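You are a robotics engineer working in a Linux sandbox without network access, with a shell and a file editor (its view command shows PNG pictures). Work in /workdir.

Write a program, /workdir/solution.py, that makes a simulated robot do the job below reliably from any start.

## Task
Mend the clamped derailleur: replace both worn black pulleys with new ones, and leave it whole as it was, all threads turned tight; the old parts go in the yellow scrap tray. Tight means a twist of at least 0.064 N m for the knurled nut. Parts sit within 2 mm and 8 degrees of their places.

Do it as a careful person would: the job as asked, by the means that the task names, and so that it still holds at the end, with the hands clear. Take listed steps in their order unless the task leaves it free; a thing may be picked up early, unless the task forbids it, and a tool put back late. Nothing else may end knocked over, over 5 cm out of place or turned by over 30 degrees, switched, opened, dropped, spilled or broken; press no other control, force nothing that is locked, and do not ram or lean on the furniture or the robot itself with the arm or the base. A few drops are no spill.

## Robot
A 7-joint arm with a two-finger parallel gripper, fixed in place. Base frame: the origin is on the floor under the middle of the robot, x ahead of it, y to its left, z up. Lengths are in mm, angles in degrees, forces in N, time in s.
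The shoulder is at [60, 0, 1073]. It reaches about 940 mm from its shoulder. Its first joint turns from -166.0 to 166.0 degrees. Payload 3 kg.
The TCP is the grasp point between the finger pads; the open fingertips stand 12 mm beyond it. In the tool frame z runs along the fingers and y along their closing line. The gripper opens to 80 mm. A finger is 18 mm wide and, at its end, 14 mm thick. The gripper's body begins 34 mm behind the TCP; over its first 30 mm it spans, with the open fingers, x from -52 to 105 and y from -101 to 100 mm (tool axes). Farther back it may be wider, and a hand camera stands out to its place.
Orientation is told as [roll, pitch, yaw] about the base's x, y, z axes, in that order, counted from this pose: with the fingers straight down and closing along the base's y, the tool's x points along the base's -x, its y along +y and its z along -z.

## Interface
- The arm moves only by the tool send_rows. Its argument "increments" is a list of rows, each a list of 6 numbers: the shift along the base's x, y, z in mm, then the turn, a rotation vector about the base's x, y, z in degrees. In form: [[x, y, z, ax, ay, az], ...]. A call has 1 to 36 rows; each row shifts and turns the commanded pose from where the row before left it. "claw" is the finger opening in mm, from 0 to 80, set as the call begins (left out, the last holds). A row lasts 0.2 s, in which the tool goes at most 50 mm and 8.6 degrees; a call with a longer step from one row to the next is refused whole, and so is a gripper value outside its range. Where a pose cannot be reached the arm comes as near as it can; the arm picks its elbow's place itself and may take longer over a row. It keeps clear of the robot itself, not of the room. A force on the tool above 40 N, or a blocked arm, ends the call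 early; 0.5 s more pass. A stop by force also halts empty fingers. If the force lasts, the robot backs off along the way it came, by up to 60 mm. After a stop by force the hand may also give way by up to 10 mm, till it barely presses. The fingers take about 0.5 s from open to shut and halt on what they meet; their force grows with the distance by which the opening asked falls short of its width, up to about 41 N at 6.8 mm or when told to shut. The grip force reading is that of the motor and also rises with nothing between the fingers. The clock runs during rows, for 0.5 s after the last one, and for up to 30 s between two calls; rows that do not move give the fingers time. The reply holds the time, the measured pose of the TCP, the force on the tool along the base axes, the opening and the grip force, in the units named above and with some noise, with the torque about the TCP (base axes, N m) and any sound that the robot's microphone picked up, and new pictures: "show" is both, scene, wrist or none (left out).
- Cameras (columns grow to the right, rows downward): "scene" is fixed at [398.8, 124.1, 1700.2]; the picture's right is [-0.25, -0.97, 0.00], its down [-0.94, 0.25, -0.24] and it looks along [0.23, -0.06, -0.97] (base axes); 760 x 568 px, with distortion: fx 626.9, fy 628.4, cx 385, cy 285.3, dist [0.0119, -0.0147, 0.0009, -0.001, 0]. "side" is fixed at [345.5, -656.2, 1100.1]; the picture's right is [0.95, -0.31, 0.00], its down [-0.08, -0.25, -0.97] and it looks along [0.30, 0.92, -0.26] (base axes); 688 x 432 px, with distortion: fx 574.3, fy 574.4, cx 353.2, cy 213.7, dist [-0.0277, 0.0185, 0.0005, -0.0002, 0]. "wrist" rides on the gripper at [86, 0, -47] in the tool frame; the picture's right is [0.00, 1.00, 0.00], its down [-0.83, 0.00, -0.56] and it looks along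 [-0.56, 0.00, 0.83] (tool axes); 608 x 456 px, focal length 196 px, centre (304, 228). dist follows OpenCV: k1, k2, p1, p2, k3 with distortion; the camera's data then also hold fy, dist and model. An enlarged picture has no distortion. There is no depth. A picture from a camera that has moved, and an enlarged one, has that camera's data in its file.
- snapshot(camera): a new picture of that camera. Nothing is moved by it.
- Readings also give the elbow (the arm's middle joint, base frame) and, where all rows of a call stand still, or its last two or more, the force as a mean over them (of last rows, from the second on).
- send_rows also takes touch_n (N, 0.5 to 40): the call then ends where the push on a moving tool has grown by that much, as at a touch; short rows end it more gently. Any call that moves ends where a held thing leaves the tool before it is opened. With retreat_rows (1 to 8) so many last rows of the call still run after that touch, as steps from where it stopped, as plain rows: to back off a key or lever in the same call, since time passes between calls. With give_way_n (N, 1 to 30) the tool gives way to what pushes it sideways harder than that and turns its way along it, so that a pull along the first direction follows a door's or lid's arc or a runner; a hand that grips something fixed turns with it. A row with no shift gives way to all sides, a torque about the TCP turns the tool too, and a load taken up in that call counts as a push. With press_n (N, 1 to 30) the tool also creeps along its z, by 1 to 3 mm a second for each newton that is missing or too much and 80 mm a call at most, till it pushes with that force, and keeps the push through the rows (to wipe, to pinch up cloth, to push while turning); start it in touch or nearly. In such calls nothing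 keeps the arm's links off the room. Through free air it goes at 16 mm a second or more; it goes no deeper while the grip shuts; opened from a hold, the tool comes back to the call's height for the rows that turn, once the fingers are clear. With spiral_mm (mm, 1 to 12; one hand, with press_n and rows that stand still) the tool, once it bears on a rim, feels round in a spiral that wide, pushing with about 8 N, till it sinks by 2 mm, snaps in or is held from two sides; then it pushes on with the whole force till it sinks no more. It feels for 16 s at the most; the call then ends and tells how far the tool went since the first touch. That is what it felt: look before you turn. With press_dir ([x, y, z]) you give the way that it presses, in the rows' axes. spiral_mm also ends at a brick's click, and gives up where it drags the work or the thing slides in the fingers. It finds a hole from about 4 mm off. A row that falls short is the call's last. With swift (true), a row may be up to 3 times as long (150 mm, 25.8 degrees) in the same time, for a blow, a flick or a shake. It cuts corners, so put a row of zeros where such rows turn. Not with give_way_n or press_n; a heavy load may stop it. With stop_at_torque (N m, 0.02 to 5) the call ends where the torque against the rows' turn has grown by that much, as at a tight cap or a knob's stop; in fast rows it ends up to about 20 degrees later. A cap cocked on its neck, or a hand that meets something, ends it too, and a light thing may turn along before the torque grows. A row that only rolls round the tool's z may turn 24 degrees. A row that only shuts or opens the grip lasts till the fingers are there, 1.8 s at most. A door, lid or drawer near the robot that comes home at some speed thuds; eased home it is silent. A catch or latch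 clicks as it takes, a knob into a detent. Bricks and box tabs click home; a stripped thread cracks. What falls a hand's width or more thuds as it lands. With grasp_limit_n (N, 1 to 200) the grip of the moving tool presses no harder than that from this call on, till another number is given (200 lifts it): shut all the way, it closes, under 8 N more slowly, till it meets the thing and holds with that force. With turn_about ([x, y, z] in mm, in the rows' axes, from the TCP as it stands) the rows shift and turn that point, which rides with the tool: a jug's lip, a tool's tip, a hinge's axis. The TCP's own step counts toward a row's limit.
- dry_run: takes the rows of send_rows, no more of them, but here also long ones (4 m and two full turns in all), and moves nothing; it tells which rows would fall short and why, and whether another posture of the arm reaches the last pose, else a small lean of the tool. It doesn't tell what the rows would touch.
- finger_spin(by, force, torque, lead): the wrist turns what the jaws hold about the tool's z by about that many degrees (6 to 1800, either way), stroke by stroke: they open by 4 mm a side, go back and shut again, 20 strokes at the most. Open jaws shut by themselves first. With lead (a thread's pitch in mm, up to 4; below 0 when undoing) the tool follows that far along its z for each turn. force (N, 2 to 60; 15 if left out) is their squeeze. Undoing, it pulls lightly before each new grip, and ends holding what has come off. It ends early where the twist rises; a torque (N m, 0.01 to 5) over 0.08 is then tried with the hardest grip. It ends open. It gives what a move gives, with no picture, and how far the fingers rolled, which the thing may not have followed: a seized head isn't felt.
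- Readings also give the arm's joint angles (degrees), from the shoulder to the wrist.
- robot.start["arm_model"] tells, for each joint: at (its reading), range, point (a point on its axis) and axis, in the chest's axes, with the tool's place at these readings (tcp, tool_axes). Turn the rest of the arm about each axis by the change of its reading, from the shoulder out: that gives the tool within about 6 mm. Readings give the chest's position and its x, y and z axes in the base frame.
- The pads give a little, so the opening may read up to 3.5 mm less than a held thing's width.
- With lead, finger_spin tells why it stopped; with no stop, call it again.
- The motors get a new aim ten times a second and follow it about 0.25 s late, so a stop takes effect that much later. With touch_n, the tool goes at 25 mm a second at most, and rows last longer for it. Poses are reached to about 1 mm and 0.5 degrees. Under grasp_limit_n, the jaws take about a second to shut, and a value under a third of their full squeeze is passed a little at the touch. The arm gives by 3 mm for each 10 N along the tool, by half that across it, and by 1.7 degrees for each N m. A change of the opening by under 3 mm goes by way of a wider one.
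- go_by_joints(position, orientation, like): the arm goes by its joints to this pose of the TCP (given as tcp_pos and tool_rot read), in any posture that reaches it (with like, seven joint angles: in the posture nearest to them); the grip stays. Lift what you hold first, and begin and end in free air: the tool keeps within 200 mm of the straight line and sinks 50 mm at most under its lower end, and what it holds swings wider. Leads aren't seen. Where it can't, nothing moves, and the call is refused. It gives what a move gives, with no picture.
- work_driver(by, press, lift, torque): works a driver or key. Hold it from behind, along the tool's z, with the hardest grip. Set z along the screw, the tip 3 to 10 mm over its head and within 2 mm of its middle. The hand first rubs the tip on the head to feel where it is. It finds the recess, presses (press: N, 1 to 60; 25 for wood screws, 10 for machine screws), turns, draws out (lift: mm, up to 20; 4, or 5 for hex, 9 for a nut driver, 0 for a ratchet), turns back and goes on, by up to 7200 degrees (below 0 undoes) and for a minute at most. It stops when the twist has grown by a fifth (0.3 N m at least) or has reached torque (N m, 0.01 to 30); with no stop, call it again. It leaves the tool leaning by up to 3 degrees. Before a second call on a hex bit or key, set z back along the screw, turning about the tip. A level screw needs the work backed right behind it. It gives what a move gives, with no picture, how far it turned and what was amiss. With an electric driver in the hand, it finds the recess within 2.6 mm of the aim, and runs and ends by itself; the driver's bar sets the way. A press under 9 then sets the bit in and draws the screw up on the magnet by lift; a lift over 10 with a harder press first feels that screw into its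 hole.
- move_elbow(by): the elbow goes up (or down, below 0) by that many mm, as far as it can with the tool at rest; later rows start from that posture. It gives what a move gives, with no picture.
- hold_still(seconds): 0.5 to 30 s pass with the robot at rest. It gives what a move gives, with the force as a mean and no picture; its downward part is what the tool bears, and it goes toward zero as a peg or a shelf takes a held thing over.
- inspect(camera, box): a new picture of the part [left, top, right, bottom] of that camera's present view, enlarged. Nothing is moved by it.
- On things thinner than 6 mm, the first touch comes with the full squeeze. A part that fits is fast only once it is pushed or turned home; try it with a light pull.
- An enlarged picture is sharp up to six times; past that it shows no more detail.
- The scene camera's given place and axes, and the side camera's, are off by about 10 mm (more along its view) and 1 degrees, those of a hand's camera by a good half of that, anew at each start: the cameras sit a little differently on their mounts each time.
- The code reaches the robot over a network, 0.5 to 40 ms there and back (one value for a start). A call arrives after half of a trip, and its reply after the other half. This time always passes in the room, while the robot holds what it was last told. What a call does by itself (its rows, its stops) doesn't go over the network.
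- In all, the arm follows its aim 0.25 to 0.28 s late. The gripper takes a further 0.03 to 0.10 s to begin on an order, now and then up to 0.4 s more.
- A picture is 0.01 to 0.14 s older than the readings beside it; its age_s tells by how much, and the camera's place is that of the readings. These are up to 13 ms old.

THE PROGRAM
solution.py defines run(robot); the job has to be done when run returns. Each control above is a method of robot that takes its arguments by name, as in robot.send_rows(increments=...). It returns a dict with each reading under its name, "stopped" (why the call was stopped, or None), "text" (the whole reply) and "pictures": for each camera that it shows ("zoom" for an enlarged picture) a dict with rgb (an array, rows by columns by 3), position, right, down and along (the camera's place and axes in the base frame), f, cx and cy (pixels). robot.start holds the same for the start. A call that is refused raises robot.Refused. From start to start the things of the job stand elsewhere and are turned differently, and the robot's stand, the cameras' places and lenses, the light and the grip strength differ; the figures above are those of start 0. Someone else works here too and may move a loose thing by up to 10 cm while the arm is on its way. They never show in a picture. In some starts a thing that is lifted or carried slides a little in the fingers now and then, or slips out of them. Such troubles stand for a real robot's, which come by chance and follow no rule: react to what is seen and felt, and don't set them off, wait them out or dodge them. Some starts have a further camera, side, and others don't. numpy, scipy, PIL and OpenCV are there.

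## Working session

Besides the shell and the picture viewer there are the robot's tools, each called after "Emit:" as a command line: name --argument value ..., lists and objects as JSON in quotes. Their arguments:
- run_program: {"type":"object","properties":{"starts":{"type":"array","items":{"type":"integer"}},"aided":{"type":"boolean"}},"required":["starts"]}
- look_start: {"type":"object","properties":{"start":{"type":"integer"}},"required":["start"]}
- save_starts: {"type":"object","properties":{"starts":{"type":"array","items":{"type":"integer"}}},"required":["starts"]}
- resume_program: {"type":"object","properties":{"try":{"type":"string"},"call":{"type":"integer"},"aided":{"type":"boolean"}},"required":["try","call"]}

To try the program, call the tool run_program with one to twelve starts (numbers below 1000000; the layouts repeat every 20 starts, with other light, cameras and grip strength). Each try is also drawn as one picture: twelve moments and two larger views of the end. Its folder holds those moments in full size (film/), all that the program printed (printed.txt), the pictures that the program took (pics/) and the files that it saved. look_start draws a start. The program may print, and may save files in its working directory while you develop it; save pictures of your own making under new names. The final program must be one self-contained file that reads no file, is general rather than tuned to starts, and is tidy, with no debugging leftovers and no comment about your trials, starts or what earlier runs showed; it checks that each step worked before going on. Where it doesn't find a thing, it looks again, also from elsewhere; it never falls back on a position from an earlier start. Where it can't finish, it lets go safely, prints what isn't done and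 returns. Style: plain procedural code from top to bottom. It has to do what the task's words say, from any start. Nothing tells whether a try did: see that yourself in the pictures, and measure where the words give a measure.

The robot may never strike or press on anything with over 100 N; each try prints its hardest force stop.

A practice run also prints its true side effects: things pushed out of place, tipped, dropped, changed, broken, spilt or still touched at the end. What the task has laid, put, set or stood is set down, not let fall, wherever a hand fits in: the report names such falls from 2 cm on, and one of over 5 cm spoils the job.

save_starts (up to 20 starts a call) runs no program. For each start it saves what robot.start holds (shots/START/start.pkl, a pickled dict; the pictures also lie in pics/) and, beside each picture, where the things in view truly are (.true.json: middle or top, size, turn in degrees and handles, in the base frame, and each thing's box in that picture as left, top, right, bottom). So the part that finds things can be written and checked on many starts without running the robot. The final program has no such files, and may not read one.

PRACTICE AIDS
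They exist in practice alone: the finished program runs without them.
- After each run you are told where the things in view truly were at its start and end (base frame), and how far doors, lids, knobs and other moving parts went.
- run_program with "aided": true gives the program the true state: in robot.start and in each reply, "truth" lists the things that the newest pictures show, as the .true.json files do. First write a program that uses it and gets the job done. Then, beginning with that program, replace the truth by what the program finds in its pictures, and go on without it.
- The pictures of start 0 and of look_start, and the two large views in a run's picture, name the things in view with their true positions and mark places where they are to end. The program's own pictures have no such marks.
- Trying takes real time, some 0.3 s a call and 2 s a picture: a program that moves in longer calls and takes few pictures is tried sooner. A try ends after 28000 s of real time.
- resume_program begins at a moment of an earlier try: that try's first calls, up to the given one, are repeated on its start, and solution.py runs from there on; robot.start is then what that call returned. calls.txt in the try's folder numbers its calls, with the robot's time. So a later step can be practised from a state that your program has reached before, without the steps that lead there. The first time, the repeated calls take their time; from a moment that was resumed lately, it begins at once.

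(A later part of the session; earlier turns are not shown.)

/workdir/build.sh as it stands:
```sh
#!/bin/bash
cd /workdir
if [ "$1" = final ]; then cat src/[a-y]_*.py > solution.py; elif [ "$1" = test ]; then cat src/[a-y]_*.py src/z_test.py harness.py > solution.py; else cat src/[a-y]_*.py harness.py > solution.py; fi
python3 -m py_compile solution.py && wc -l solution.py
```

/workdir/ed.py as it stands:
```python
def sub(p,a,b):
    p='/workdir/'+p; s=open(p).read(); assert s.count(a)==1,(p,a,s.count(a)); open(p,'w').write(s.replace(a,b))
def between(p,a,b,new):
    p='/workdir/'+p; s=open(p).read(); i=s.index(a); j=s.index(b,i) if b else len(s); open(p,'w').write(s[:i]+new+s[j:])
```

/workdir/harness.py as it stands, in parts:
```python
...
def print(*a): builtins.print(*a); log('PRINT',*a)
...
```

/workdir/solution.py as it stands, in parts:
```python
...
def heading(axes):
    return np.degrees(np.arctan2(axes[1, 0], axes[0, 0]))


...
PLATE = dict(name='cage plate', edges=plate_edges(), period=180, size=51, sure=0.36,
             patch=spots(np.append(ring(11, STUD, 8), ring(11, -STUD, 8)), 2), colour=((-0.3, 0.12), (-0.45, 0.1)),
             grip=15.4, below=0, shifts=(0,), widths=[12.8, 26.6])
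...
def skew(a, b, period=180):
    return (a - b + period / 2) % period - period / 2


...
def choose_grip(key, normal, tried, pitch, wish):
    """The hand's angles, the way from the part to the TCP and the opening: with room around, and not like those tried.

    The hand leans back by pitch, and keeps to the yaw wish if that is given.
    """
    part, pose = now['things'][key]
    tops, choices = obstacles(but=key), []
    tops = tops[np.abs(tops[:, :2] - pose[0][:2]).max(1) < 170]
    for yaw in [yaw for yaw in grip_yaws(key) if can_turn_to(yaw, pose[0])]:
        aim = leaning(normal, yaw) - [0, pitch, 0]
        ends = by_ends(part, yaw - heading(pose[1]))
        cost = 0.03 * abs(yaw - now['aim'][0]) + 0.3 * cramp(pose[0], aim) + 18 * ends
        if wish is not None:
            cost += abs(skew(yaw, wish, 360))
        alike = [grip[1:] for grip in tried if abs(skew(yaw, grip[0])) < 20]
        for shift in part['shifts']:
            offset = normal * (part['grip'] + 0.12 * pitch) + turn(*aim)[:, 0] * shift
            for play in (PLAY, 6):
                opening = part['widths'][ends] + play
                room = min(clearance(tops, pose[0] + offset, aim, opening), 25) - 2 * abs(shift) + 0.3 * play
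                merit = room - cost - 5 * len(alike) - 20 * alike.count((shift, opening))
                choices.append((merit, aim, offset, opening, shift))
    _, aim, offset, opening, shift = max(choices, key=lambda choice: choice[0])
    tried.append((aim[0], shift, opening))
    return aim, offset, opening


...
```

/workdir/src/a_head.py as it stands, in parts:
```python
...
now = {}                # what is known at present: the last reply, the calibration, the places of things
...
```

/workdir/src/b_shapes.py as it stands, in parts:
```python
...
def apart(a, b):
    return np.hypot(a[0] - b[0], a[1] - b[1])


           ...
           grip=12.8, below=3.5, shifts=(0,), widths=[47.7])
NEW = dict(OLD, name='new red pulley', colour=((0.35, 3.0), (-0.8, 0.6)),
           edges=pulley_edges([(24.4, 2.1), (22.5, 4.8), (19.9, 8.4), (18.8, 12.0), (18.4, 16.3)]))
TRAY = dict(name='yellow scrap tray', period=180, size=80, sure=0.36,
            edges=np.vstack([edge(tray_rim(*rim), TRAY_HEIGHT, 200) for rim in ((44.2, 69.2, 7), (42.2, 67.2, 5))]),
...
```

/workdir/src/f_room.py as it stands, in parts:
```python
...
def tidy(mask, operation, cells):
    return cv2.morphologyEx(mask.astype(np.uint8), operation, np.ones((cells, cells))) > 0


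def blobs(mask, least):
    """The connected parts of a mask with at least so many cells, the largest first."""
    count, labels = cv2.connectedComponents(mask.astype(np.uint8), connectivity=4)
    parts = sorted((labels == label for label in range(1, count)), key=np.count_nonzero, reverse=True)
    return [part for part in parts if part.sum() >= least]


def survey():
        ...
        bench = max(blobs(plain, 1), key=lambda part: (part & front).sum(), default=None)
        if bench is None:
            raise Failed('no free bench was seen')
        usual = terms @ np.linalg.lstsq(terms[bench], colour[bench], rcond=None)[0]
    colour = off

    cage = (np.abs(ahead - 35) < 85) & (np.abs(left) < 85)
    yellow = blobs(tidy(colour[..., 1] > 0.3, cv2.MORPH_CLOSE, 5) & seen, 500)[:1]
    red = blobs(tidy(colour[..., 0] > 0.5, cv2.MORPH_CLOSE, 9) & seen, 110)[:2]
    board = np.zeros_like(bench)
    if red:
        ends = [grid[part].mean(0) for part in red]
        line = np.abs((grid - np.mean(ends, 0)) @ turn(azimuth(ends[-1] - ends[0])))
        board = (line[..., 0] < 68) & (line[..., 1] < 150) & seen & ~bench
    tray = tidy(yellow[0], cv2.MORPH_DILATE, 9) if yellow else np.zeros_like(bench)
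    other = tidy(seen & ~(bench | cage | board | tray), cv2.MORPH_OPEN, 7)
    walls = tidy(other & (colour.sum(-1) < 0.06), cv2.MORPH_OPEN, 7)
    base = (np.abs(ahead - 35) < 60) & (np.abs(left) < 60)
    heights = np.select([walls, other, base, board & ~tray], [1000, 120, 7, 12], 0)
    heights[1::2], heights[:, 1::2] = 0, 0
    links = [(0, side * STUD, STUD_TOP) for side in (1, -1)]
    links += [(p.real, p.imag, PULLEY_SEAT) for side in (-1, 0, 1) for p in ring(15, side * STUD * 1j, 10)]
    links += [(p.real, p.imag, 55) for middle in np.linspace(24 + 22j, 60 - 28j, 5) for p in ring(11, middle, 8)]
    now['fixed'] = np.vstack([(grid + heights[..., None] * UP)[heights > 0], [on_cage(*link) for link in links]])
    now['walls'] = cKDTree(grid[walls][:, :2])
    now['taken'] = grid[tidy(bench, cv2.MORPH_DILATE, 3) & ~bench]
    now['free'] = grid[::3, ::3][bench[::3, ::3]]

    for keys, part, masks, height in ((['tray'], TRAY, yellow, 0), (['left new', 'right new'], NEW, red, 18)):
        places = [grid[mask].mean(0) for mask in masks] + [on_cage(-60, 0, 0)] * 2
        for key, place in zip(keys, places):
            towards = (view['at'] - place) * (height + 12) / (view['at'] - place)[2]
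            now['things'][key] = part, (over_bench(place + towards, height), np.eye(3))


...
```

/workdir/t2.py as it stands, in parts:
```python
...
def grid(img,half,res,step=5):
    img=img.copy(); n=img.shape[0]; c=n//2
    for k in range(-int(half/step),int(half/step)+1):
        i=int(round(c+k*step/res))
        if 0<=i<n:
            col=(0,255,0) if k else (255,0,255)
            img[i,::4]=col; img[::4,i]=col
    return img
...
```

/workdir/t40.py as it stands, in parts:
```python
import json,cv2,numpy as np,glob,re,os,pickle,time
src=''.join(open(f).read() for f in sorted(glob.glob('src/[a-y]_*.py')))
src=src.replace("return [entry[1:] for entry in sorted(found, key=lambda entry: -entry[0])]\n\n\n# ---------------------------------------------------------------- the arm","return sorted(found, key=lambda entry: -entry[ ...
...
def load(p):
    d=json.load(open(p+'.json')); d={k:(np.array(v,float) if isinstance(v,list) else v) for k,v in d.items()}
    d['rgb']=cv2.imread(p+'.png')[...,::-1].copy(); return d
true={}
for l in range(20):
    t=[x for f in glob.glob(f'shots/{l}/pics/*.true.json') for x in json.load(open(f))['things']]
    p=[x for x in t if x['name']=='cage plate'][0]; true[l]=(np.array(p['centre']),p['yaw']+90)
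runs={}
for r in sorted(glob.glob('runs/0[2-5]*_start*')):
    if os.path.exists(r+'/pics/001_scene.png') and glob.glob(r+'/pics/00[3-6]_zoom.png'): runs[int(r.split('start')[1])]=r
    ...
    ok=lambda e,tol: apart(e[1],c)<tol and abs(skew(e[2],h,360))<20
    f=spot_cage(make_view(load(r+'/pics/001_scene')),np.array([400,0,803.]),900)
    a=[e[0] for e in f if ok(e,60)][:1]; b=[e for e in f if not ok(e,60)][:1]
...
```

View /tmp/m.png

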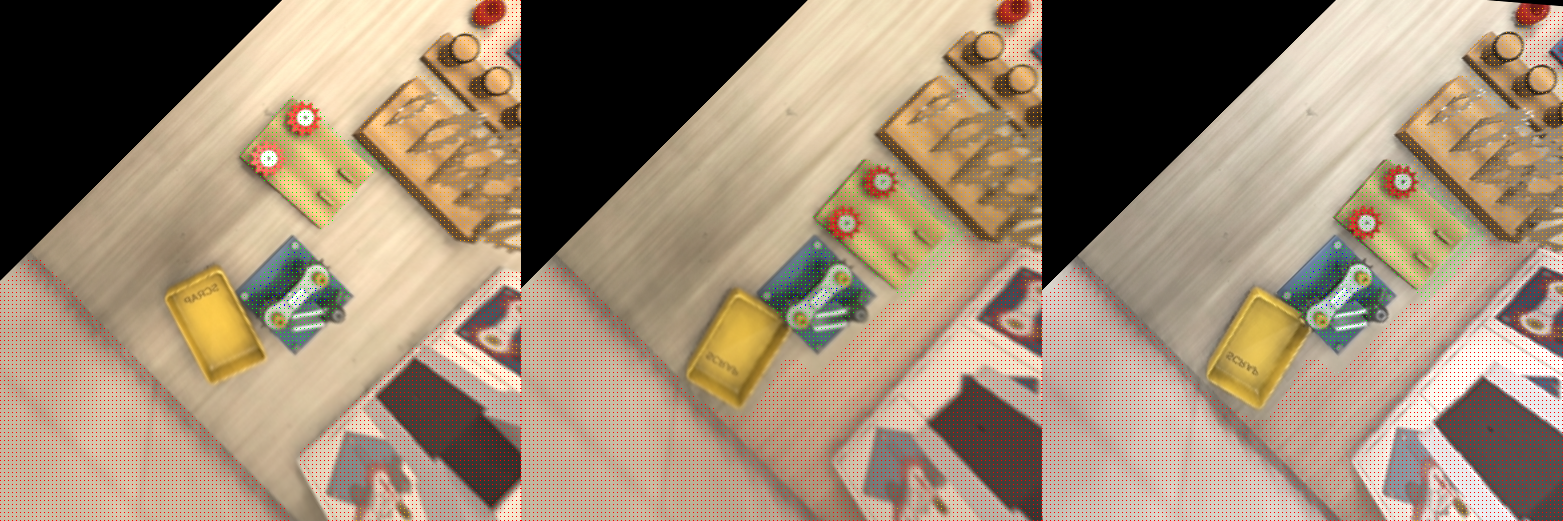

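```bash
cd /workdir && cat > t46.py <<'E'
import json,cv2,numpy as np,glob,re,os,sys
from t40 import load,true
src=''.join(open(f).read() for f in sorted(glob.glob('src/[a-y]_*.py')))
src=src.replace("    board = np.zeros_like(bench)\n","    board = np.zeros_like(bench); now['dbg']=[(int(p.sum()),grid[p].mean(0)) for p in blobs(tidy(colour[..., 0] > 0.5, cv2.MORPH_CLOSE, 9) & seen, 60)]; now['yel']=[(int(p.sum()),grid[p].mean(0)) for p in blobs(tidy(colour[..., 1] > 0.3, cv2.MORPH_CLOSE, 5) & seen, 300)]\n")
G={}; exec(src,G); now=G['now']; apart=G['apart']
P={};T={}
for l in range(20):
    t=[x for f in glob.glob(f'shots/{l}/pics/*.true.json') for x in json.load(open(f))['things']]
    P[l]=np.unique([x['centre'] for x in t if x['name']=='new red pulley'],axis=0)
    T[l]=[x['centre'] for x in t if x['name']=='yellow scrap tray' and 'centre' in x]
runs={}
for r in sorted(glob.glob('runs/0[2-5]*_start*')):
    for f in sorted(glob.glob(r+'/pics/0*_zoom.json')):
        if json.load(open(f))['f']<200: runs[int(r.split('start')[1]),r[5:8]=='053']=f[:-5]; break
G['move']=lambda *a,**k:True
print(len(runs)); sizes=[]; wrong=0
for (s,_),f in sorted(runs.items()):
    c,h=true[s%20]; v=G['make_view'](load(f)); G['look']=lambda *a:v
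    now.clear(); now.update(cage=np.array([c[0],c[1],740.]),heading=h,things={},carried=None)
    G['survey']()
    e=[min(apart(now['things'][k][1][0],p) for p in P[s%20]) for k in('left new','right new')]
    et=apart(now['things']['tray'][1][0],T[s%20][0]) if T[s%20] else -1
    bl=[(n,int(apart(p,c)),int(min(apart(p,q) for q in P[s%20]))) for n,p in now['dbg']]
    sizes+=[(*b,s) for b in bl]
    if max(e)>14 or et>22: wrong+=1; print(s,np.round(e),round(et),bl,[(n,int(apart(p,c))) for n,p in now['yel']])
z=np.array(sizes); t=z[z[:,2]<35]; f=z[z[:,2]>=35]
print('wrong',wrong,'true size',np.percentile(t[:,0],[0,2,50,100]),'dist',t[:,1].max(),'false nearest',f[np.argsort(f[:,1])[:8]].tolist())
E
python3 t46.py
```

```text
116
12 [12. 14.] -1 [(196, 124, 7), (189, 199, 10)] [(1580, 112)]
15 [313.   4.] -1 [(207, 522, 361), (204, 195, 12), (202, 212, 17)] [(1866, 175)]
16 [  2. 288.] -1 [(200, 107, 18), (183, 510, 332), (180, 186, 19)] [(1746, 138)]
31 [16. 19.] -1 [(201, 122, 2), (197, 200, 6)] [(1794, 176)]
33 [15. 21.] -1 [(187, 101, 18), (131, 177, 17)] [(1749, 180)]
39 [14. 19.] -1 [(215, 123, 2), (206, 194, 1), (172, 495, 306)] [(1880, 149)]
56 [12. 16.] -1 [(210, 95, 16), (197, 175, 16), (194, 504, 326)] [(1776, 152)]
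70 [16. 20.] -1 [(190, 125, 5), (189, 197, 5)] [(1657, 173)]
73 [16. 19.] -1 [(182, 116, 11), (140, 195, 14)] [(1754, 164)]
82 [12. 14.] 5 [(201, 123, 3), (182, 197, 7)] [(1648, 93)]
91 [ 9. 14.] -1 [(177, 122, 9), (162, 197, 9)] [(1594, 160)]
96 [  2. 290.] -1 [(192, 108, 16), (160, 511, 334), (159, 187, 17)] [(1789, 139)]
97 [16. 22.] -1 [(186, 95, 13), (169, 171, 12)] [(1760, 183)]
109 [  6. 284.] -1 [(182, 242, 14), (176, 508, 332), (164, 180, 11)] [(1635, 109)]
109 [  6. 284.] -1 [(180, 242, 14), (177, 508, 332), (142, 179, 10)] [(1635, 109)]
115 [292.  13.] -1 [(190, 504, 339), (181, 206, 4)] [(1774, 173)]
wrong 16 true size [131.  160.8 199.  232. ] dist 246 false nearest [[172, 495, 306, 39], [158, 501, 315, 64], [183, 501, 336, 95], [184, 503, 315, 79], [176, 504, 328, 49], [190, 504, 339, 115], [194, 504, 326, 56], [166, 507, 328, 9]]
```

```bash
cd /workdir && python3 - <<'E'
from ed import *
sub('src/f_room.py',"""    red = blobs(tidy(colour[..., 0] > 0.5, cv2.MORPH_CLOSE, 9) & seen, 110)[:2]
""","""    nearby = seen & (np.hypot(ahead, left) < 380)       # farther off lie the parts of other jobs
    red = blobs(tidy(colour[..., 0] > 0.5, cv2.MORPH_CLOSE, 9) & nearby, 110)[:2]
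""")
sub('src/f_room.py',"(line[..., 1] < 150) & seen","(line[..., 1] < 75 * len(red)) & seen")
sub('t46.py',"max(e)>14 or et>22","max(e)>25 or et>22")
E
python3 t46.py; ./build.sh final; awk 'length>120' solution.py; cp -r src bak/src_0400
```

```text
116
115 [ 13. 140.] -1 [(190, 504, 339), (181, 206, 4)] [(1774, 173)]
wrong 1 true size [131.  160.8 199.  232. ] dist 246 false nearest [[172, 495, 306, 39], [158, 501, 315, 64], [183, 501, 336, 95], [184, 503, 315, 79], [176, 504, 328, 49], [190, 504, 339, 115], [194, 504, 326, 56], [166, 507, 328, 9]]
1301 solution.py
```

Emit:
run_program --starts '[117,118,119,120,121,122,123,124,125,126,127,128]'

```text
start 117: the program ran to its end; ended at 847 s after 583 calls; force stops 0; side effects: none; picture: runs/055_start117/film.png
truly, at the start (base frame, mm): cage plate middle [668.0, 245.0, 795.0], turned -90.0 degrees; new red pulley middle [623.0, 148.0, 762.0], turned -95.0 degrees; new red pulley middle [616.0, 72.0, 762.0], turned -95.0 degrees; knurled nut middle [668.0, 281.0, 798.0], turned -90.0 degrees; knurled nut middle [668.0, 209.0, 798.0], turned -90.0 degrees; worn black pulley middle [668.0, 281.0, 787.0], turned -90.0 degrees; worn black pulley middle [668.0, 209.0, 787.0], turned -90.0 degrees; yellow scrap tray top [708.0, 400.0, 744.0], turned -90.0 degrees; shiny fourteen-tooth sprocket middle [608.0, -40.0, 777.0], turned -90.0 degrees; shiny eighteen-tooth sprocket middle [656.0, -40.0, 785.0], turned -90.0 degrees; shiny twenty-five-tooth sprocket middle [705.0, -40.0, 799.0], turned -90.0 degrees; sprocket spacer middle [607.0, -162.0, 767.0], turned -90.0 degrees; sprocket spacer middle [671.0, -162.0, 767.0], turned -90.0 degrees; shiny twenty-two-tooth sprocket middle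 [752.0, -40.0, 793.0], turned -90.0 degrees; slotted block middle [703.0, -40.0, 751.0], turned -90.0 degrees; shiny thirty-two-tooth sprocket middle [801.0, -40.0, 813.0], turned -90.0 degrees
truly, at the end (base frame, mm): cage plate middle [668.0, 245.0, 795.0], turned -90.0 degrees; new red pulley middle [668.0, 281.0, 787.0], turned -66.0 degrees; new red pulley middle [668.0, 209.0, 787.0], turned -114.0 degrees; knurled nut middle [668.0, 281.0, 798.0], turned 7.0 degrees; knurled nut middle [668.0, 209.0, 798.0], turned 37.0 degrees; worn black pulley middle [727.0, 391.0, 748.0], turned -90.0 degrees; worn black pulley middle [691.0, 391.0, 749.0], turned -90.0 degrees; yellow scrap tray top [709.0, 400.0, 744.0], turned -90.0 degrees; yellow scrap tray middle [709.0, 400.0, 753.0], turned -90.0 degrees; peg board middle [670.0, 105.0, 751.0], turned -96.0 degrees; leaflet middle [954.0, 184.0, 873.0], turned -86.0 degrees; shiny twenty-five-tooth sprocket middle [705.0, -40.0, 799.0], turned -90.0 degrees; shiny eighteen-tooth sprocket middle [656.0, -40.0, 785.0], turned -90.0 degrees; shiny twenty-two-tooth sprocket middle [752.0, -40.0, 793.0], turned -90.0 degrees; shiny fourteen-tooth sprocket middle [608.0, -40.0, 777.0], turned -90.0 degrees; shiny thirty-two-tooth sprocket middle [801.0, -40.0, 813.0], turned -90.0 degrees
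The knurled nut slipped out of the fingers; looking for it.
Done: new pulleys fitted, both nuts tight, worn pulleys in the tray.

start 118: the program ran to its end; ended at 853 s after 596 calls; force stops 0; side effects: none; picture: runs/055_start118/film.png
truly, at the start (base frame, mm): cage plate middle [718.0, 295.0, 795.0], turned -90.0 degrees; new red pulley middle [679.0, 192.0, 762.0], turned -90.0 degrees; new red pulley middle [680.0, 116.0, 762.0], turned -90.0 degrees; knurled nut middle [718.0, 331.0, 798.0], turned -90.0 degrees; knurled nut middle [718.0, 259.0, 798.0], turned -90.0 degrees; worn black pulley middle [718.0, 331.0, 787.0], turned -90.0 degrees; worn black pulley middle [718.0, 259.0, 787.0], turned -90.0 degrees; yellow scrap tray top [610.0, 310.0, 747.0], turned 54.0 degrees
truly, at the end (base frame, mm): cage plate middle [718.0, 295.0, 795.0], turned 90.0 degrees; new red pulley middle [718.0, 331.0, 787.0], turned -49.0 degrees; new red pulley middle [718.0, 259.0, 787.0], turned -115.0 degrees; knurled nut middle [718.0, 331.0, 798.0], turned 13.0 degrees; knurled nut middle [718.0, 259.0, 798.0], turned -62.0 degrees; worn black pulley middle [580.0, 332.0, 750.0], turned -84.0 degrees; worn black pulley middle [622.0, 292.0, 752.0], turned -148.0 degrees; yellow scrap tray top [613.0, 310.0, 747.0], turned 53.0 degrees; yellow scrap tray middle [612.0, 310.0, 756.0], turned 53.0 degrees; peg board middle [729.0, 154.0, 751.0], turned -90.0 degrees; shiny fourteen-tooth sprocket middle [658.0, 10.0, 777.0], turned -90.0 degrees; shiny eighteen-tooth sprocket middle [706.0, 10.0, 785.0], turned -90.0 degrees; shiny twenty-five-tooth sprocket middle [755.0, 10.0, 799.0], turned -90.0 degrees; slotted block middle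 [753.0, 10.0, 751.0], turned -90.0 degrees; shiny twenty-two-tooth sprocket middle [802.0, 10.0, 793.0], turned -90.0 degrees; shiny thirty-two-tooth sprocket middle [851.0, 10.0, 813.0], turned -90.0 degrees
The cage plate slipped out of the fingers; looking for it.
Done: new pulleys fitted, both nuts tight, worn pulleys in the tray.

start 119: the program ran to its end; ended at 842 s after 581 calls; force stops 0; side effects: none; picture: runs/055_start119/film.png
truly, at the start (base frame, mm): cage plate middle [299.0, 646.0, 795.0], turned -45.0 degrees; new red pulley middle [334.0, 528.0, 762.0], turned -45.0 degrees; new red pulley middle [388.0, 474.0, 762.0], turned -45.0 degrees; knurled nut middle [274.0, 671.0, 798.0], turned -45.0 degrees; knurled nut middle [325.0, 620.0, 798.0], turned -45.0 degrees; worn black pulley middle [274.0, 671.0, 787.0], turned -45.0 degrees; worn black pulley middle [325.0, 620.0, 787.0], turned -45.0 degrees; yellow scrap tray top [223.0, 755.0, 747.0], turned -91.0 degrees
truly, at the end (base frame, mm): cage plate middle [299.0, 646.0, 795.0], turned -45.0 degrees; new red pulley middle [273.0, 671.0, 787.0], turned -21.0 degrees; new red pulley middle [325.0, 620.0, 787.0], turned -86.0 degrees; knurled nut middle [274.0, 671.0, 798.0], turned 146.0 degrees; knurled nut middle [325.0, 620.0, 798.0], turned 55.0 degrees; worn black pulley middle [256.0, 758.0, 752.0], turned 142.0 degrees; worn black pulley middle [202.0, 746.0, 751.0], turned 97.0 degrees; yellow scrap tray top [224.0, 755.0, 747.0], turned -90.0 degrees; yellow scrap tray middle [223.0, 755.0, 756.0], turned -90.0 degrees; peg board middle [396.0, 537.0, 751.0], turned -45.0 degrees; leaflet middle [511.0, 859.0, 873.0], turned -41.0 degrees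; shiny twenty-five-tooth sprocket middle [527.0, 470.0, 799.0], turned -45.0 degrees; shiny eighteen-tooth sprocket middle [492.0, 436.0, 785.0], turned -45.0 degrees; shiny fourteen-tooth sprocket middle [458.0, 402.0, 777.0], turned -45.0 degrees; shiny twenty-two-tooth sprocket middle [560.0, 504.0, 793.0], turned -45.0 degrees; shiny thirty-two-tooth sprocket middle [595.0, 538.0, 813.0], turned -45.0 degrees
Done: new pulleys fitted, both nuts tight, worn pulleys in the tray.

start 120: the program ran to its end; ended at 852 s after 573 calls; force stops 0; side effects: none; picture: runs/055_start120/film.png
truly, at the start (base frame, mm): cage plate middle [668.0, 95.0, 795.0], turned -90.0 degrees; new red pulley middle [536.0, -18.0, 762.0], turned -89.0 degrees; new red pulley middle [537.0, -94.0, 762.0], turned -89.0 degrees; knurled nut middle [668.0, 131.0, 798.0], turned -90.0 degrees; knurled nut middle [668.0, 59.0, 798.0], turned -90.0 degrees; worn black pulley middle [668.0, 131.0, 787.0], turned -90.0 degrees; worn black pulley middle [668.0, 59.0, 787.0], turned -90.0 degrees; yellow scrap tray top [639.0, 225.0, 747.0], turned -5.0 degrees; peg board middle [586.0, -55.0, 751.0], turned -89.0 degrees; shiny fourteen-tooth sprocket middle [608.0, -190.0, 777.0], turned -90.0 degrees; shiny eighteen-tooth sprocket middle [656.0, -190.0, 785.0], turned -90.0 degrees; shiny twenty-five-tooth sprocket middle [705.0, -190.0, 799.0], turned -90.0 degrees; shiny twenty-two-tooth sprocket middle [752.0, -190.0, 793.0], turned -90.0 degrees; slotted block middle [703.0, -190.0, 751.0], turned -90.0 degrees; sprocket spacer middle [607.0, -312.0, 767.0], turned -90.0 degrees; shiny thirty-two-tooth sprocket middle [801.0, -190.0, 813.0], turned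 -90.0 degrees
truly, at the end (base frame, mm): cage plate middle [668.0, 95.0, 795.0], turned -90.0 degrees; new red pulley middle [668.0, 131.0, 787.0], turned -131.0 degrees; new red pulley middle [668.0, 59.0, 787.0], turned 0.0 degrees; knurled nut middle [668.0, 131.0, 798.0], turned 11.0 degrees; knurled nut middle [668.0, 59.0, 798.0], turned 13.0 degrees; worn black pulley middle [634.0, 197.0, 752.0], turned 115.0 degrees; worn black pulley middle [638.0, 236.0, 752.0], turned -50.0 degrees; yellow scrap tray top [637.0, 224.0, 747.0], turned -4.0 degrees; yellow scrap tray middle [637.0, 224.0, 756.0], turned -4.0 degrees; peg board middle [586.0, -56.0, 751.0], turned -89.0 degrees; leaflet middle [946.0, 47.0, 873.0], turned -91.0 degrees; shiny eighteen-tooth sprocket middle [656.0, -190.0, 785.0], turned -90.0 degrees; shiny twenty-five-tooth sprocket middle [705.0, -190.0, 799.0], turned -90.0 degrees; shiny fourteen-tooth sprocket middle [608.0, -190.0, 777.0], turned -90.0 degrees; shiny twenty-two-tooth sprocket middle [752.0, -190.0, 793.0], turned -90.0 degrees; slotted block middle [703.0, -190.0, 751.0], turned -90.0 degrees
Done: new pulleys fitted, both nuts tight, worn pulleys in the tray.

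start 121: the program ran to its end; ended at 869 s after 591 calls; force stops 0; side effects: none; picture: runs/055_start121/film.png
truly, at the start (base frame, mm): cage plate middle [618.0, 195.0, 795.0], turned -90.0 degrees; new red pulley middle [545.0, 92.0, 762.0], turned -91.0 degrees; new red pulley middle [543.0, 16.0, 762.0], turned -91.0 degrees; knurled nut middle [618.0, 231.0, 798.0], turned -90.0 degrees; knurled nut middle [618.0, 159.0, 798.0], turned -90.0 degrees; worn black pulley middle [618.0, 231.0, 787.0], turned -90.0 degrees; worn black pulley middle [618.0, 159.0, 787.0], turned -90.0 degrees; yellow scrap tray top [658.0, 350.0, 744.0], turned -90.0 degrees; shiny fourteen-tooth sprocket middle [558.0, -90.0, 777.0], turned -90.0 degrees; shiny eighteen-tooth sprocket middle [606.0, -90.0, 785.0], turned -90.0 degrees; peg board middle [594.0, 53.0, 751.0], turned -91.0 degrees; shiny twenty-five-tooth sprocket middle [655.0, -90.0, 799.0], turned -90.0 degrees; sprocket spacer middle [557.0, -212.0, 767.0], turned -90.0 degrees; slotted block middle [653.0, -90.0, 751.0], turned -90.0 degrees; shiny twenty-two-tooth sprocket middle [702.0, -90.0, 793.0], turned -90.0 degrees; sprocket spacer middle [621.0, -212.0, 767.0], turned -90.0 degrees
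truly, at the end (base frame, mm): cage plate middle [618.0, 195.0, 795.0], turned -90.0 degrees; new red pulley middle [618.0, 231.0, 787.0], turned -65.0 degrees; new red pulley middle [618.0, 159.0, 787.0], turned -130.0 degrees; knurled nut middle [618.0, 231.0, 798.0], turned 5.0 degrees; knurled nut middle [618.0, 159.0, 798.0], turned 15.0 degrees; worn black pulley middle [622.0, 349.0, 748.0], turned 145.0 degrees; worn black pulley middle [678.0, 342.0, 748.0], turned 92.0 degrees; yellow scrap tray top [657.0, 351.0, 744.0], turned -89.0 degrees; yellow scrap tray middle [657.0, 351.0, 753.0], turned -89.0 degrees; leaflet middle [912.0, 171.0, 873.0], turned -92.0 degrees; peg board middle [594.0, 53.0, 751.0], turned -91.0 degrees; shiny twenty-five-tooth sprocket middle [655.0, -90.0, 799.0], turned -90.0 degrees; shiny twenty-two-tooth sprocket middle [702.0, -90.0, 793.0], turned -90.0 degrees; shiny thirty-two-tooth sprocket middle [751.0, -90.0, 813.0], turned -90.0 degrees; shiny eighteen-tooth sprocket middle [606.0, -90.0, 785.0], turned -90.0 degrees
Done: new pulleys fitted, both nuts tight, worn pulleys in the tray.

start 122: the program ran to its end; ended at 834 s after 582 calls; force stops 0; side effects: none; picture: runs/055_start122/film.png
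truly, at the start (base frame, mm): cage plate middle [618.0, 145.0, 795.0], turned -90.0 degrees; new red pulley middle [557.0, 39.0, 762.0], turned -89.0 degrees; new red pulley middle [557.0, -37.0, 762.0], turned -89.0 degrees; knurled nut middle [618.0, 181.0, 798.0], turned -90.0 degrees; knurled nut middle [618.0, 109.0, 798.0], turned -90.0 degrees; worn black pulley middle [618.0, 181.0, 787.0], turned -90.0 degrees; worn black pulley middle [618.0, 109.0, 787.0], turned -90.0 degrees; yellow scrap tray top [523.0, 165.0, 747.0], turned 126.0 degrees; yellow scrap tray middle [522.0, 165.0, 756.0], turned 126.0 degrees
truly, at the end (base frame, mm): cage plate middle [618.0, 146.0, 795.0], turned -90.0 degrees; new red pulley middle [618.0, 181.0, 787.0], turned -82.0 degrees; new red pulley middle [618.0, 109.0, 787.0], turned -130.0 degrees; knurled nut middle [618.0, 181.0, 798.0], turned -54.0 degrees; knurled nut middle [618.0, 109.0, 798.0], turned 9.0 degrees; worn black pulley middle [493.0, 144.0, 750.0], turned 170.0 degrees; worn black pulley middle [534.0, 189.0, 752.0], turned -58.0 degrees; yellow scrap tray top [521.0, 171.0, 747.0], turned 121.0 degrees; yellow scrap tray middle [521.0, 171.0, 756.0], turned 121.0 degrees; peg board middle [607.0, 1.0, 751.0], turned -90.0 degrees; shiny fourteen-tooth sprocket middle [558.0, -140.0, 777.0], turned -90.0 degrees; shiny eighteen-tooth sprocket middle [606.0, -140.0, 785.0], turned -90.0 degrees; shiny twenty-five-tooth sprocket middle [655.0, -140.0, 799.0], turned -90.0 degrees; slotted block middle [653.0, -140.0, 751.0], turned -90.0 degrees; shiny twenty-two-tooth sprocket middle [703.0, -140.0, 793.0], turned -90.0 degrees; leaflet middle [922.0, 91.0, 873.0], turned -90.0 degrees
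Done: new pulleys fitted, both nuts tight, worn pulleys in the tray.

start 123: the program ran to its end; ended at 833 s after 589 calls; force stops 0; side effects: none; picture: runs/055_start123/film.png
truly, at the start (base frame, mm): cage plate middle [668.0, 195.0, 795.0], turned -90.0 degrees; new red pulley middle [554.0, 91.0, 762.0], turned -95.0 degrees; new red pulley middle [548.0, 16.0, 762.0], turned -95.0 degrees; knurled nut middle [668.0, 231.0, 798.0], turned -90.0 degrees; knurled nut middle [668.0, 159.0, 798.0], turned -90.0 degrees; worn black pulley middle [668.0, 231.0, 787.0], turned -90.0 degrees; worn black pulley middle [668.0, 159.0, 787.0], turned -90.0 degrees; yellow scrap tray top [708.0, 350.0, 744.0], turned -90.0 degrees; peg board middle [601.0, 49.0, 751.0], turned -95.0 degrees; shiny fourteen-tooth sprocket middle [608.0, -90.0, 777.0], turned -90.0 degrees; shiny eighteen-tooth sprocket middle [656.0, -90.0, 785.0], turned -90.0 degrees
truly, at the end (base frame, mm): cage plate middle [668.0, 195.0, 795.0], turned -90.0 degrees; new red pulley middle [668.0, 231.0, 787.0], turned -82.0 degrees; new red pulley middle [668.0, 159.0, 787.0], turned -98.0 degrees; knurled nut middle [668.0, 231.0, 798.0], turned 14.0 degrees; knurled nut middle [668.0, 159.0, 798.0], turned 14.0 degrees; worn black pulley middle [684.0, 343.0, 748.0], turned -90.0 degrees; worn black pulley middle [720.0, 342.0, 749.0], turned -98.0 degrees; yellow scrap tray top [703.0, 350.0, 744.0], turned -90.0 degrees; yellow scrap tray middle [703.0, 350.0, 753.0], turned -90.0 degrees; peg board middle [601.0, 49.0, 751.0], turned -95.0 degrees; leaflet middle [974.0, 112.0, 873.0], turned -91.0 degrees; shiny twenty-five-tooth sprocket middle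 [705.0, -90.0, 799.0], turned -90.0 degrees; shiny twenty-two-tooth sprocket middle [752.0, -90.0, 793.0], turned -90.0 degrees; shiny eighteen-tooth sprocket middle [656.0, -90.0, 785.0], turned -90.0 degrees; shiny thirty-two-tooth sprocket middle [801.0, -90.0, 813.0], turned -90.0 degrees; shiny fourteen-tooth sprocket middle [608.0, -90.0, 777.0], turned -90.0 degrees
Done: new pulleys fitted, both nuts tight, worn pulleys in the tray.

start 124: the program ran to its end; ended at 869 s after 593 calls; force stops 0; side effects: none; picture: runs/055_start124/film.png
truly, at the start (base frame, mm): cage plate middle [504.0, -370.0, 795.0], turned -135.0 degrees; new red pulley middle [386.0, -401.0, 762.0], turned -138.0 degrees; new red pulley middle [329.0, -452.0, 762.0], turned -138.0 degrees; knurled nut middle [530.0, -344.0, 798.0], turned -135.0 degrees; knurled nut middle [479.0, -395.0, 798.0], turned -135.0 degrees; worn black pulley middle [530.0, -344.0, 787.0], turned -135.0 degrees; worn black pulley middle [479.0, -395.0, 787.0], turned -135.0 degrees; yellow scrap tray top [642.0, -288.0, 744.0], turned -135.0 degrees
truly, at the end (base frame, mm): cage plate middle [504.0, -370.0, 795.0], turned -135.0 degrees; new red pulley middle [530.0, -344.0, 787.0], turned -110.0 degrees; new red pulley middle [478.0, -395.0, 787.0], turned 168.0 degrees; knurled nut middle [530.0, -344.0, 798.0], turned -34.0 degrees; knurled nut middle [479.0, -395.0, 798.0], turned -38.0 degrees; worn black pulley middle [654.0, -312.0, 748.0], turned -165.0 degrees; worn black pulley middle [626.0, -277.0, 749.0], turned -164.0 degrees; yellow scrap tray top [644.0, -292.0, 744.0], turned -135.0 degrees; yellow scrap tray middle [644.0, -292.0, 753.0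], turned -135.0 degrees; peg board middle [391.0, -463.0, 751.0], turned -138.0 degrees; leaflet middle [707.0, -582.0, 873.0], turned -136.0 degrees; shiny twenty-five-tooth sprocket middle [329.0, -597.0, 799.0], turned -135.0 degrees; shiny eighteen-tooth sprocket middle [294.0, -563.0, 785.0], turned -135.0 degrees; shiny twenty-two-tooth sprocket middle [362.0, -631.0, 793.0], turned -135.0 degrees; shiny fourteen-tooth sprocket middle [260.0, -529.0, 777.0], turned -135.0 degrees; shiny thirty-two-tooth sprocket middle [397.0, -666.0, 813.0], turned -135.0 degrees
Done: new pulleys fitted, both nuts tight, worn pulleys in the tray.

start 125: the program ran to its end; ended at 828 s after 576 calls; force stops 0; side effects: none; picture: runs/055_start125/film.png
truly, at the start (base frame, mm): cage plate middle [668.0, 195.0, 795.0], turned -90.0 degrees; new red pulley middle [623.0, 83.0, 762.0], turned -92.0 degrees; new red pulley middle [621.0, 7.0, 762.0], turned -92.0 degrees; knurled nut middle [668.0, 231.0, 798.0], turned -90.0 degrees; knurled nut middle [668.0, 159.0, 798.0], turned -90.0 degrees; worn black pulley middle [668.0, 231.0, 787.0], turned -90.0 degrees; worn black pulley middle [668.0, 159.0, 787.0], turned -90.0 degrees; yellow scrap tray top [677.0, 323.0, 747.0], turned 171.0 degrees; shiny fourteen-tooth sprocket middle [608.0, -90.0, 777.0], turned -90.0 degrees; sprocket spacer middle [607.0, -212.0, 767.0], turned -90.0 degrees; shiny eighteen-tooth sprocket middle [656.0, -90.0, 785.0], turned -90.0 degrees; lockring middle [603.0, -300.0, 747.0], turned -90.0 degrees; sprocket spacer middle [671.0, -212.0, 767.0], turned -90.0 degrees; shiny twenty-five-tooth sprocket middle [705.0, -90.0, 799.0], turned -90.0 degrees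; axle end cap middle [603.0, -380.0, 750.0], turned -90.0 degrees; peg board middle [703.0, -212.0, 754.0], turned -90.0 degrees
truly, at the end (base frame, mm): cage plate middle [668.0, 195.0, 795.0], turned -90.0 degrees; new red pulley middle [668.0, 231.0, 787.0], turned -98.0 degrees; new red pulley middle [668.0, 159.0, 787.0], turned -115.0 degrees; knurled nut middle [668.0, 231.0, 798.0], turned -18.0 degrees; knurled nut middle [668.0, 159.0, 798.0], turned 14.0 degrees; worn black pulley middle [673.0, 294.0, 752.0], turned 129.0 degrees; worn black pulley middle [677.0, 333.0, 752.0], turned -50.0 degrees; yellow scrap tray top [675.0, 320.0, 747.0], turned 171.0 degrees; yellow scrap tray middle [675.0, 321.0, 756.0], turned 171.0 degrees; peg board middle [672.0, 43.0, 751.0], turned -92.0 degrees; leaflet middle [970.0, 176.0, 873.0], turned -94.0 degrees; shiny twenty-five-tooth sprocket middle [705.0, -90.0, 799.0], turned -90.0 degrees; shiny eighteen-tooth sprocket middle [656.0, -90.0, 785.0], turned -90.0 degrees; shiny twenty-two-tooth sprocket middle [752.0, -90.0, 793.0], turned -90.0 degrees; shiny fourteen-tooth sprocket middle [608.0, -90.0, 777.0], turned -90.0 degrees; shiny thirty-two-tooth sprocket middle [801.0, -90.0, 813.0], turned -90.0 degrees
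Done: new pulleys fitted, both nuts tight, worn pulleys in the tray.

start 126: the program ran to its end; ended at 852 s after 587 calls; force stops 0; side effects: none; picture: runs/055_start126/film.png
truly, at the start (base frame, mm): cage plate middle [668.0, 195.0, 795.0], turned -90.0 degrees; new red pulley middle [591.0, 103.0, 762.0], turned -100.0 degrees; new red pulley middle [577.0, 29.0, 762.0], turned -100.0 degrees; knurled nut middle [668.0, 231.0, 798.0], turned -90.0 degrees; knurled nut middle [668.0, 159.0, 798.0], turned -90.0 degrees; worn black pulley middle [668.0, 231.0, 787.0], turned -90.0 degrees; worn black pulley middle [668.0, 159.0, 787.0], turned -90.0 degrees; yellow scrap tray top [708.0, 350.0, 744.0], turned -90.0 degrees
truly, at the end (base frame, mm): cage plate middle [668.0, 195.0, 795.0], turned -90.0 degrees; new red pulley middle [668.0, 231.0, 787.0], turned -49.0 degrees; new red pulley middle [668.0, 159.0, 787.0], turned -165.0 degrees; knurled nut middle [668.0, 231.0, 798.0], turned 6.0 degrees; knurled nut middle [668.0, 159.0, 798.0], turned -19.0 degrees; worn black pulley middle [682.0, 338.0, 748.0], turned -128.0 degrees; worn black pulley middle [721.0, 333.0, 749.0], turned -85.0 degrees; yellow scrap tray top [705.0, 343.0, 744.0], turned -93.0 degrees; yellow scrap tray middle [705.0, 343.0, 753.0], turned -93.0 degrees; leaflet middle [956.0, 127.0, 873.0], turned -82.0 degrees; peg board middle [634.0, 57.0, 751.0], turned -100.0 degrees; shiny twenty-five-tooth sprocket middle [705.0, -90.0, 799.0], turned -90.0 degrees; shiny twenty-two-tooth sprocket middle [752.0, -90.0, 793.0], turned -90.0 degrees; shiny thirty-two-tooth sprocket middle [801.0, -90.0, 813.0], turned -90.0 degrees; shiny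 eighteen-tooth sprocket middle [656.0, -90.0, 785.0], turned -90.0 degrees; slotted block middle [703.0, -90.0, 751.0], turned -90.0 degrees
Done: new pulleys fitted, both nuts tight, worn pulleys in the tray.

start 127: the program ran to its end; ended at 853 s after 567 calls; force stops 0; side effects: none; picture: runs/055_start127/film.png
truly, at the start (base frame, mm): cage plate middle [618.0, 195.0, 795.0], turned -90.0 degrees; new red pulley middle [570.0, 84.0, 762.0], turned -94.0 degrees; new red pulley middle [564.0, 9.0, 762.0], turned -94.0 degrees; knurled nut middle [618.0, 231.0, 798.0], turned -90.0 degrees; knurled nut middle [618.0, 159.0, 798.0], turned -90.0 degrees; worn black pulley middle [618.0, 231.0, 787.0], turned -90.0 degrees; worn black pulley middle [618.0, 159.0, 787.0], turned -90.0 degrees; yellow scrap tray top [530.0, 242.0, 744.0], turned 8.0 degrees; yellow scrap tray middle [530.0, 242.0, 753.0], turned 8.0 degrees; shiny fourteen-tooth sprocket middle [558.0, -90.0, 777.0], turned -90.0 degrees; peg board middle [617.0, 43.0, 751.0], turned -94.0 degrees; shiny eighteen-tooth sprocket middle [606.0, -90.0, 785.0], turned -90.0 degrees; shiny twenty-five-tooth sprocket middle [655.0, -90.0, 799.0], turned -90.0 degrees
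truly, at the end (base frame, mm): cage plate middle [618.0, 195.0, 795.0], turned -90.0 degrees; new red pulley middle [618.0, 231.0, 787.0], turned -99.0 degrees; new red pulley middle [618.0, 159.0, 787.0], turned -131.0 degrees; knurled nut middle [618.0, 231.0, 798.0], turned 12.0 degrees; knurled nut middle [618.0, 159.0, 798.0], turned -33.0 degrees; worn black pulley middle [527.0, 269.0, 748.0], turned 145.0 degrees; worn black pulley middle [532.0, 220.0, 748.0], turned -38.0 degrees; yellow scrap tray top [530.0, 245.0, 744.0], turned 7.0 degrees; yellow scrap tray middle [530.0, 245.0, 753.0], turned 7.0 degrees; peg board middle [617.0, 43.0, 751.0], turned -94.0 degrees; shiny fourteen-tooth sprocket middle [558.0, -90.0, 777.0], turned -90.0 degrees; shiny eighteen-tooth sprocket middle [606.0, -90.0, 785.0], turned -90.0 degrees; shiny twenty-five-tooth sprocket middle [655.0, -90.0, 799.0], turned -90.0 degrees; slotted block middle [653.0, -90.0, 751.0], turned -90.0 degrees; shiny twenty-two-tooth sprocket middle [702.0, -90.0, 793.0], turned -90.0 degrees; leaflet middle [917.0, 189.0, 873.0], turned -86.0 degrees
Done: new pulleys fitted, both nuts tight, worn pulleys in the tray.

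start 128: the program ran to its end; ended at 833 s after 575 calls; force stops 0; side effects: none; picture: runs/055_start128/film.png
truly, at the start (base frame, mm): cage plate middle [718.0, 195.0, 795.0], turned -90.0 degrees; new red pulley middle [620.0, 107.0, 762.0], turned -98.0 degrees; new red pulley middle [609.0, 31.0, 762.0], turned -98.0 degrees; knurled nut middle [718.0, 231.0, 798.0], turned -90.0 degrees; knurled nut middle [718.0, 159.0, 798.0], turned -90.0 degrees; worn black pulley middle [718.0, 231.0, 787.0], turned -90.0 degrees; worn black pulley middle [718.0, 159.0, 787.0], turned -90.0 degrees; yellow scrap tray top [755.0, 323.0, 747.0], turned 31.0 degrees
truly, at the end (base frame, mm): cage plate middle [718.0, 195.0, 795.0], turned -90.0 degrees; new red pulley middle [718.0, 231.0, 787.0], turned -32.0 degrees; new red pulley middle [718.0, 159.0, 787.0], turned -98.0 degrees; knurled nut middle [718.0, 231.0, 798.0], turned 9.0 degrees; knurled nut middle [718.0, 159.0, 798.0], turned 7.0 degrees; worn black pulley middle [737.0, 355.0, 750.0], turned -93.0 degrees; worn black pulley middle [780.0, 311.0, 752.0], turned -154.0 degrees; yellow scrap tray top [761.0, 322.0, 747.0], turned 33.0 degrees; yellow scrap tray middle [761.0, 322.0, 756.0], turned 33.0 degrees; leaflet middle [1031.0, 195.0, 873.0], turned -90.0 degrees; peg board middle [664.0, 62.0, 751.0], turned -98.0 degrees; shiny twenty-five-tooth sprocket middle [755.0, -90.0, 799.0], turned -90.0 degrees; shiny thirty-two-tooth sprocket middle [851.0, -90.0, 813.0], turned -90.0 degrees; shiny twenty-two-tooth sprocket middle [802.0, -90.0, 793.0], turned -90.0 degrees; shiny eighteen-tooth sprocket middle [706.0, -90.0, 785.0], turned -90.0 degrees; slotted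 block middle [753.0, -90.0, 751.0], turned -90.0 degrees
Done: new pulleys fitted, both nuts tight, worn pulleys in the tray.
```

```bash
cd /workdir && cp solution.py bak/final_0330.py && python3 - <<'E'
import cv2,glob,numpy as np,os,json
r='runs/055_start118'
fs=sorted(glob.glob(r+'/pics/*_zoom.png'))
fs=fs[16:24]+fs[-26:-10]
ims=[]
for f in fs:
    d=json.load(open(f[:-4]+'.json')); a=d['along']
    im=cv2.resize(cv2.imread(f),(200,150),interpolation=cv2.INTER_AREA); cv2.putText(im,os.path.basename(f)[:3]+' yaw %d'%np.degrees(np.arctan2(a[1],a[0])),(2,12),0,0.45,(0,0,255),1); ims.append(im)
cv2.imwrite('/tmp/m.png',np.vstack([np.hstack(ims[i:i+8]) for i in range(0,len(ims),8)]))
E
```

```text
(no output)
```

View /tmp/m.png

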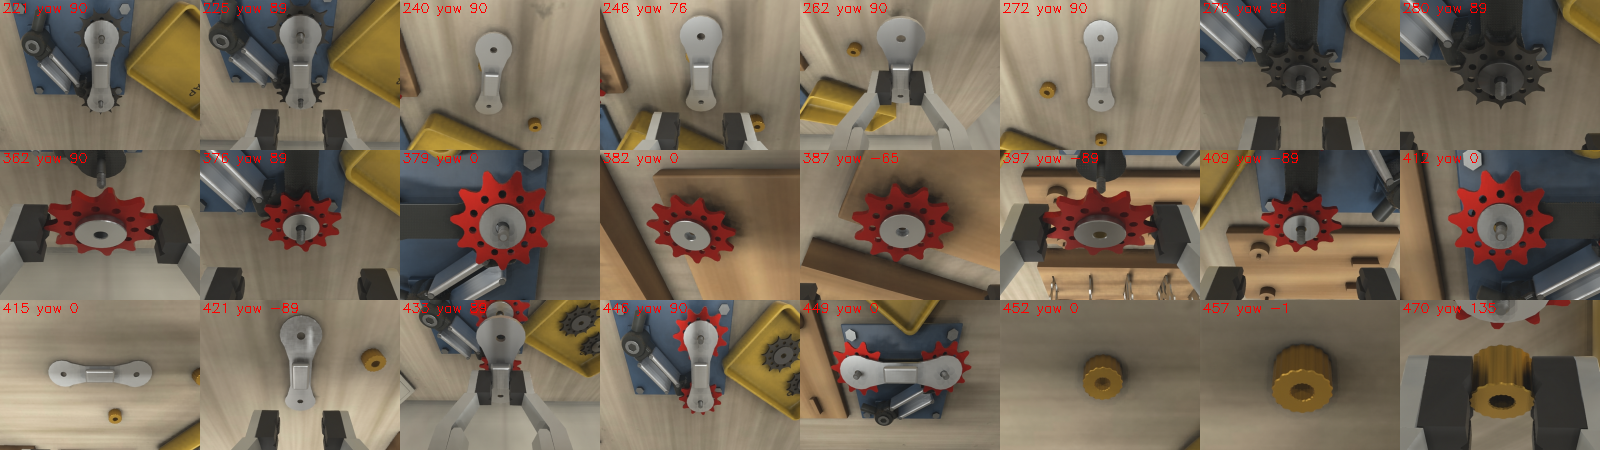

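```bash
cd /workdir && f=$(grep -l "def choose_grip" src/*.py) && python3 - "$f" <<'E'
import sys
from ed import *
sub(sys.argv[1],"""            cost += abs(skew(yaw, wish, 360))
""","""            cost += abs(skew(yaw, wish, 360))
        if part is PLATE and abs(skew(yaw, heading(pose[1]), 360)) > 135:    # the wrist may not reach its seat so
            cost += 14
""")
E
./build.sh final; awk 'length>120' solution.py; diff bak/final_0330.py solution.py
```

```text
1303 solution.py
807a808,809
>         if part is PLATE and abs(skew(yaw, heading(pose[1]), 360)) > 135:    # the wrist may not reach its seat so
>             cost += 14
```

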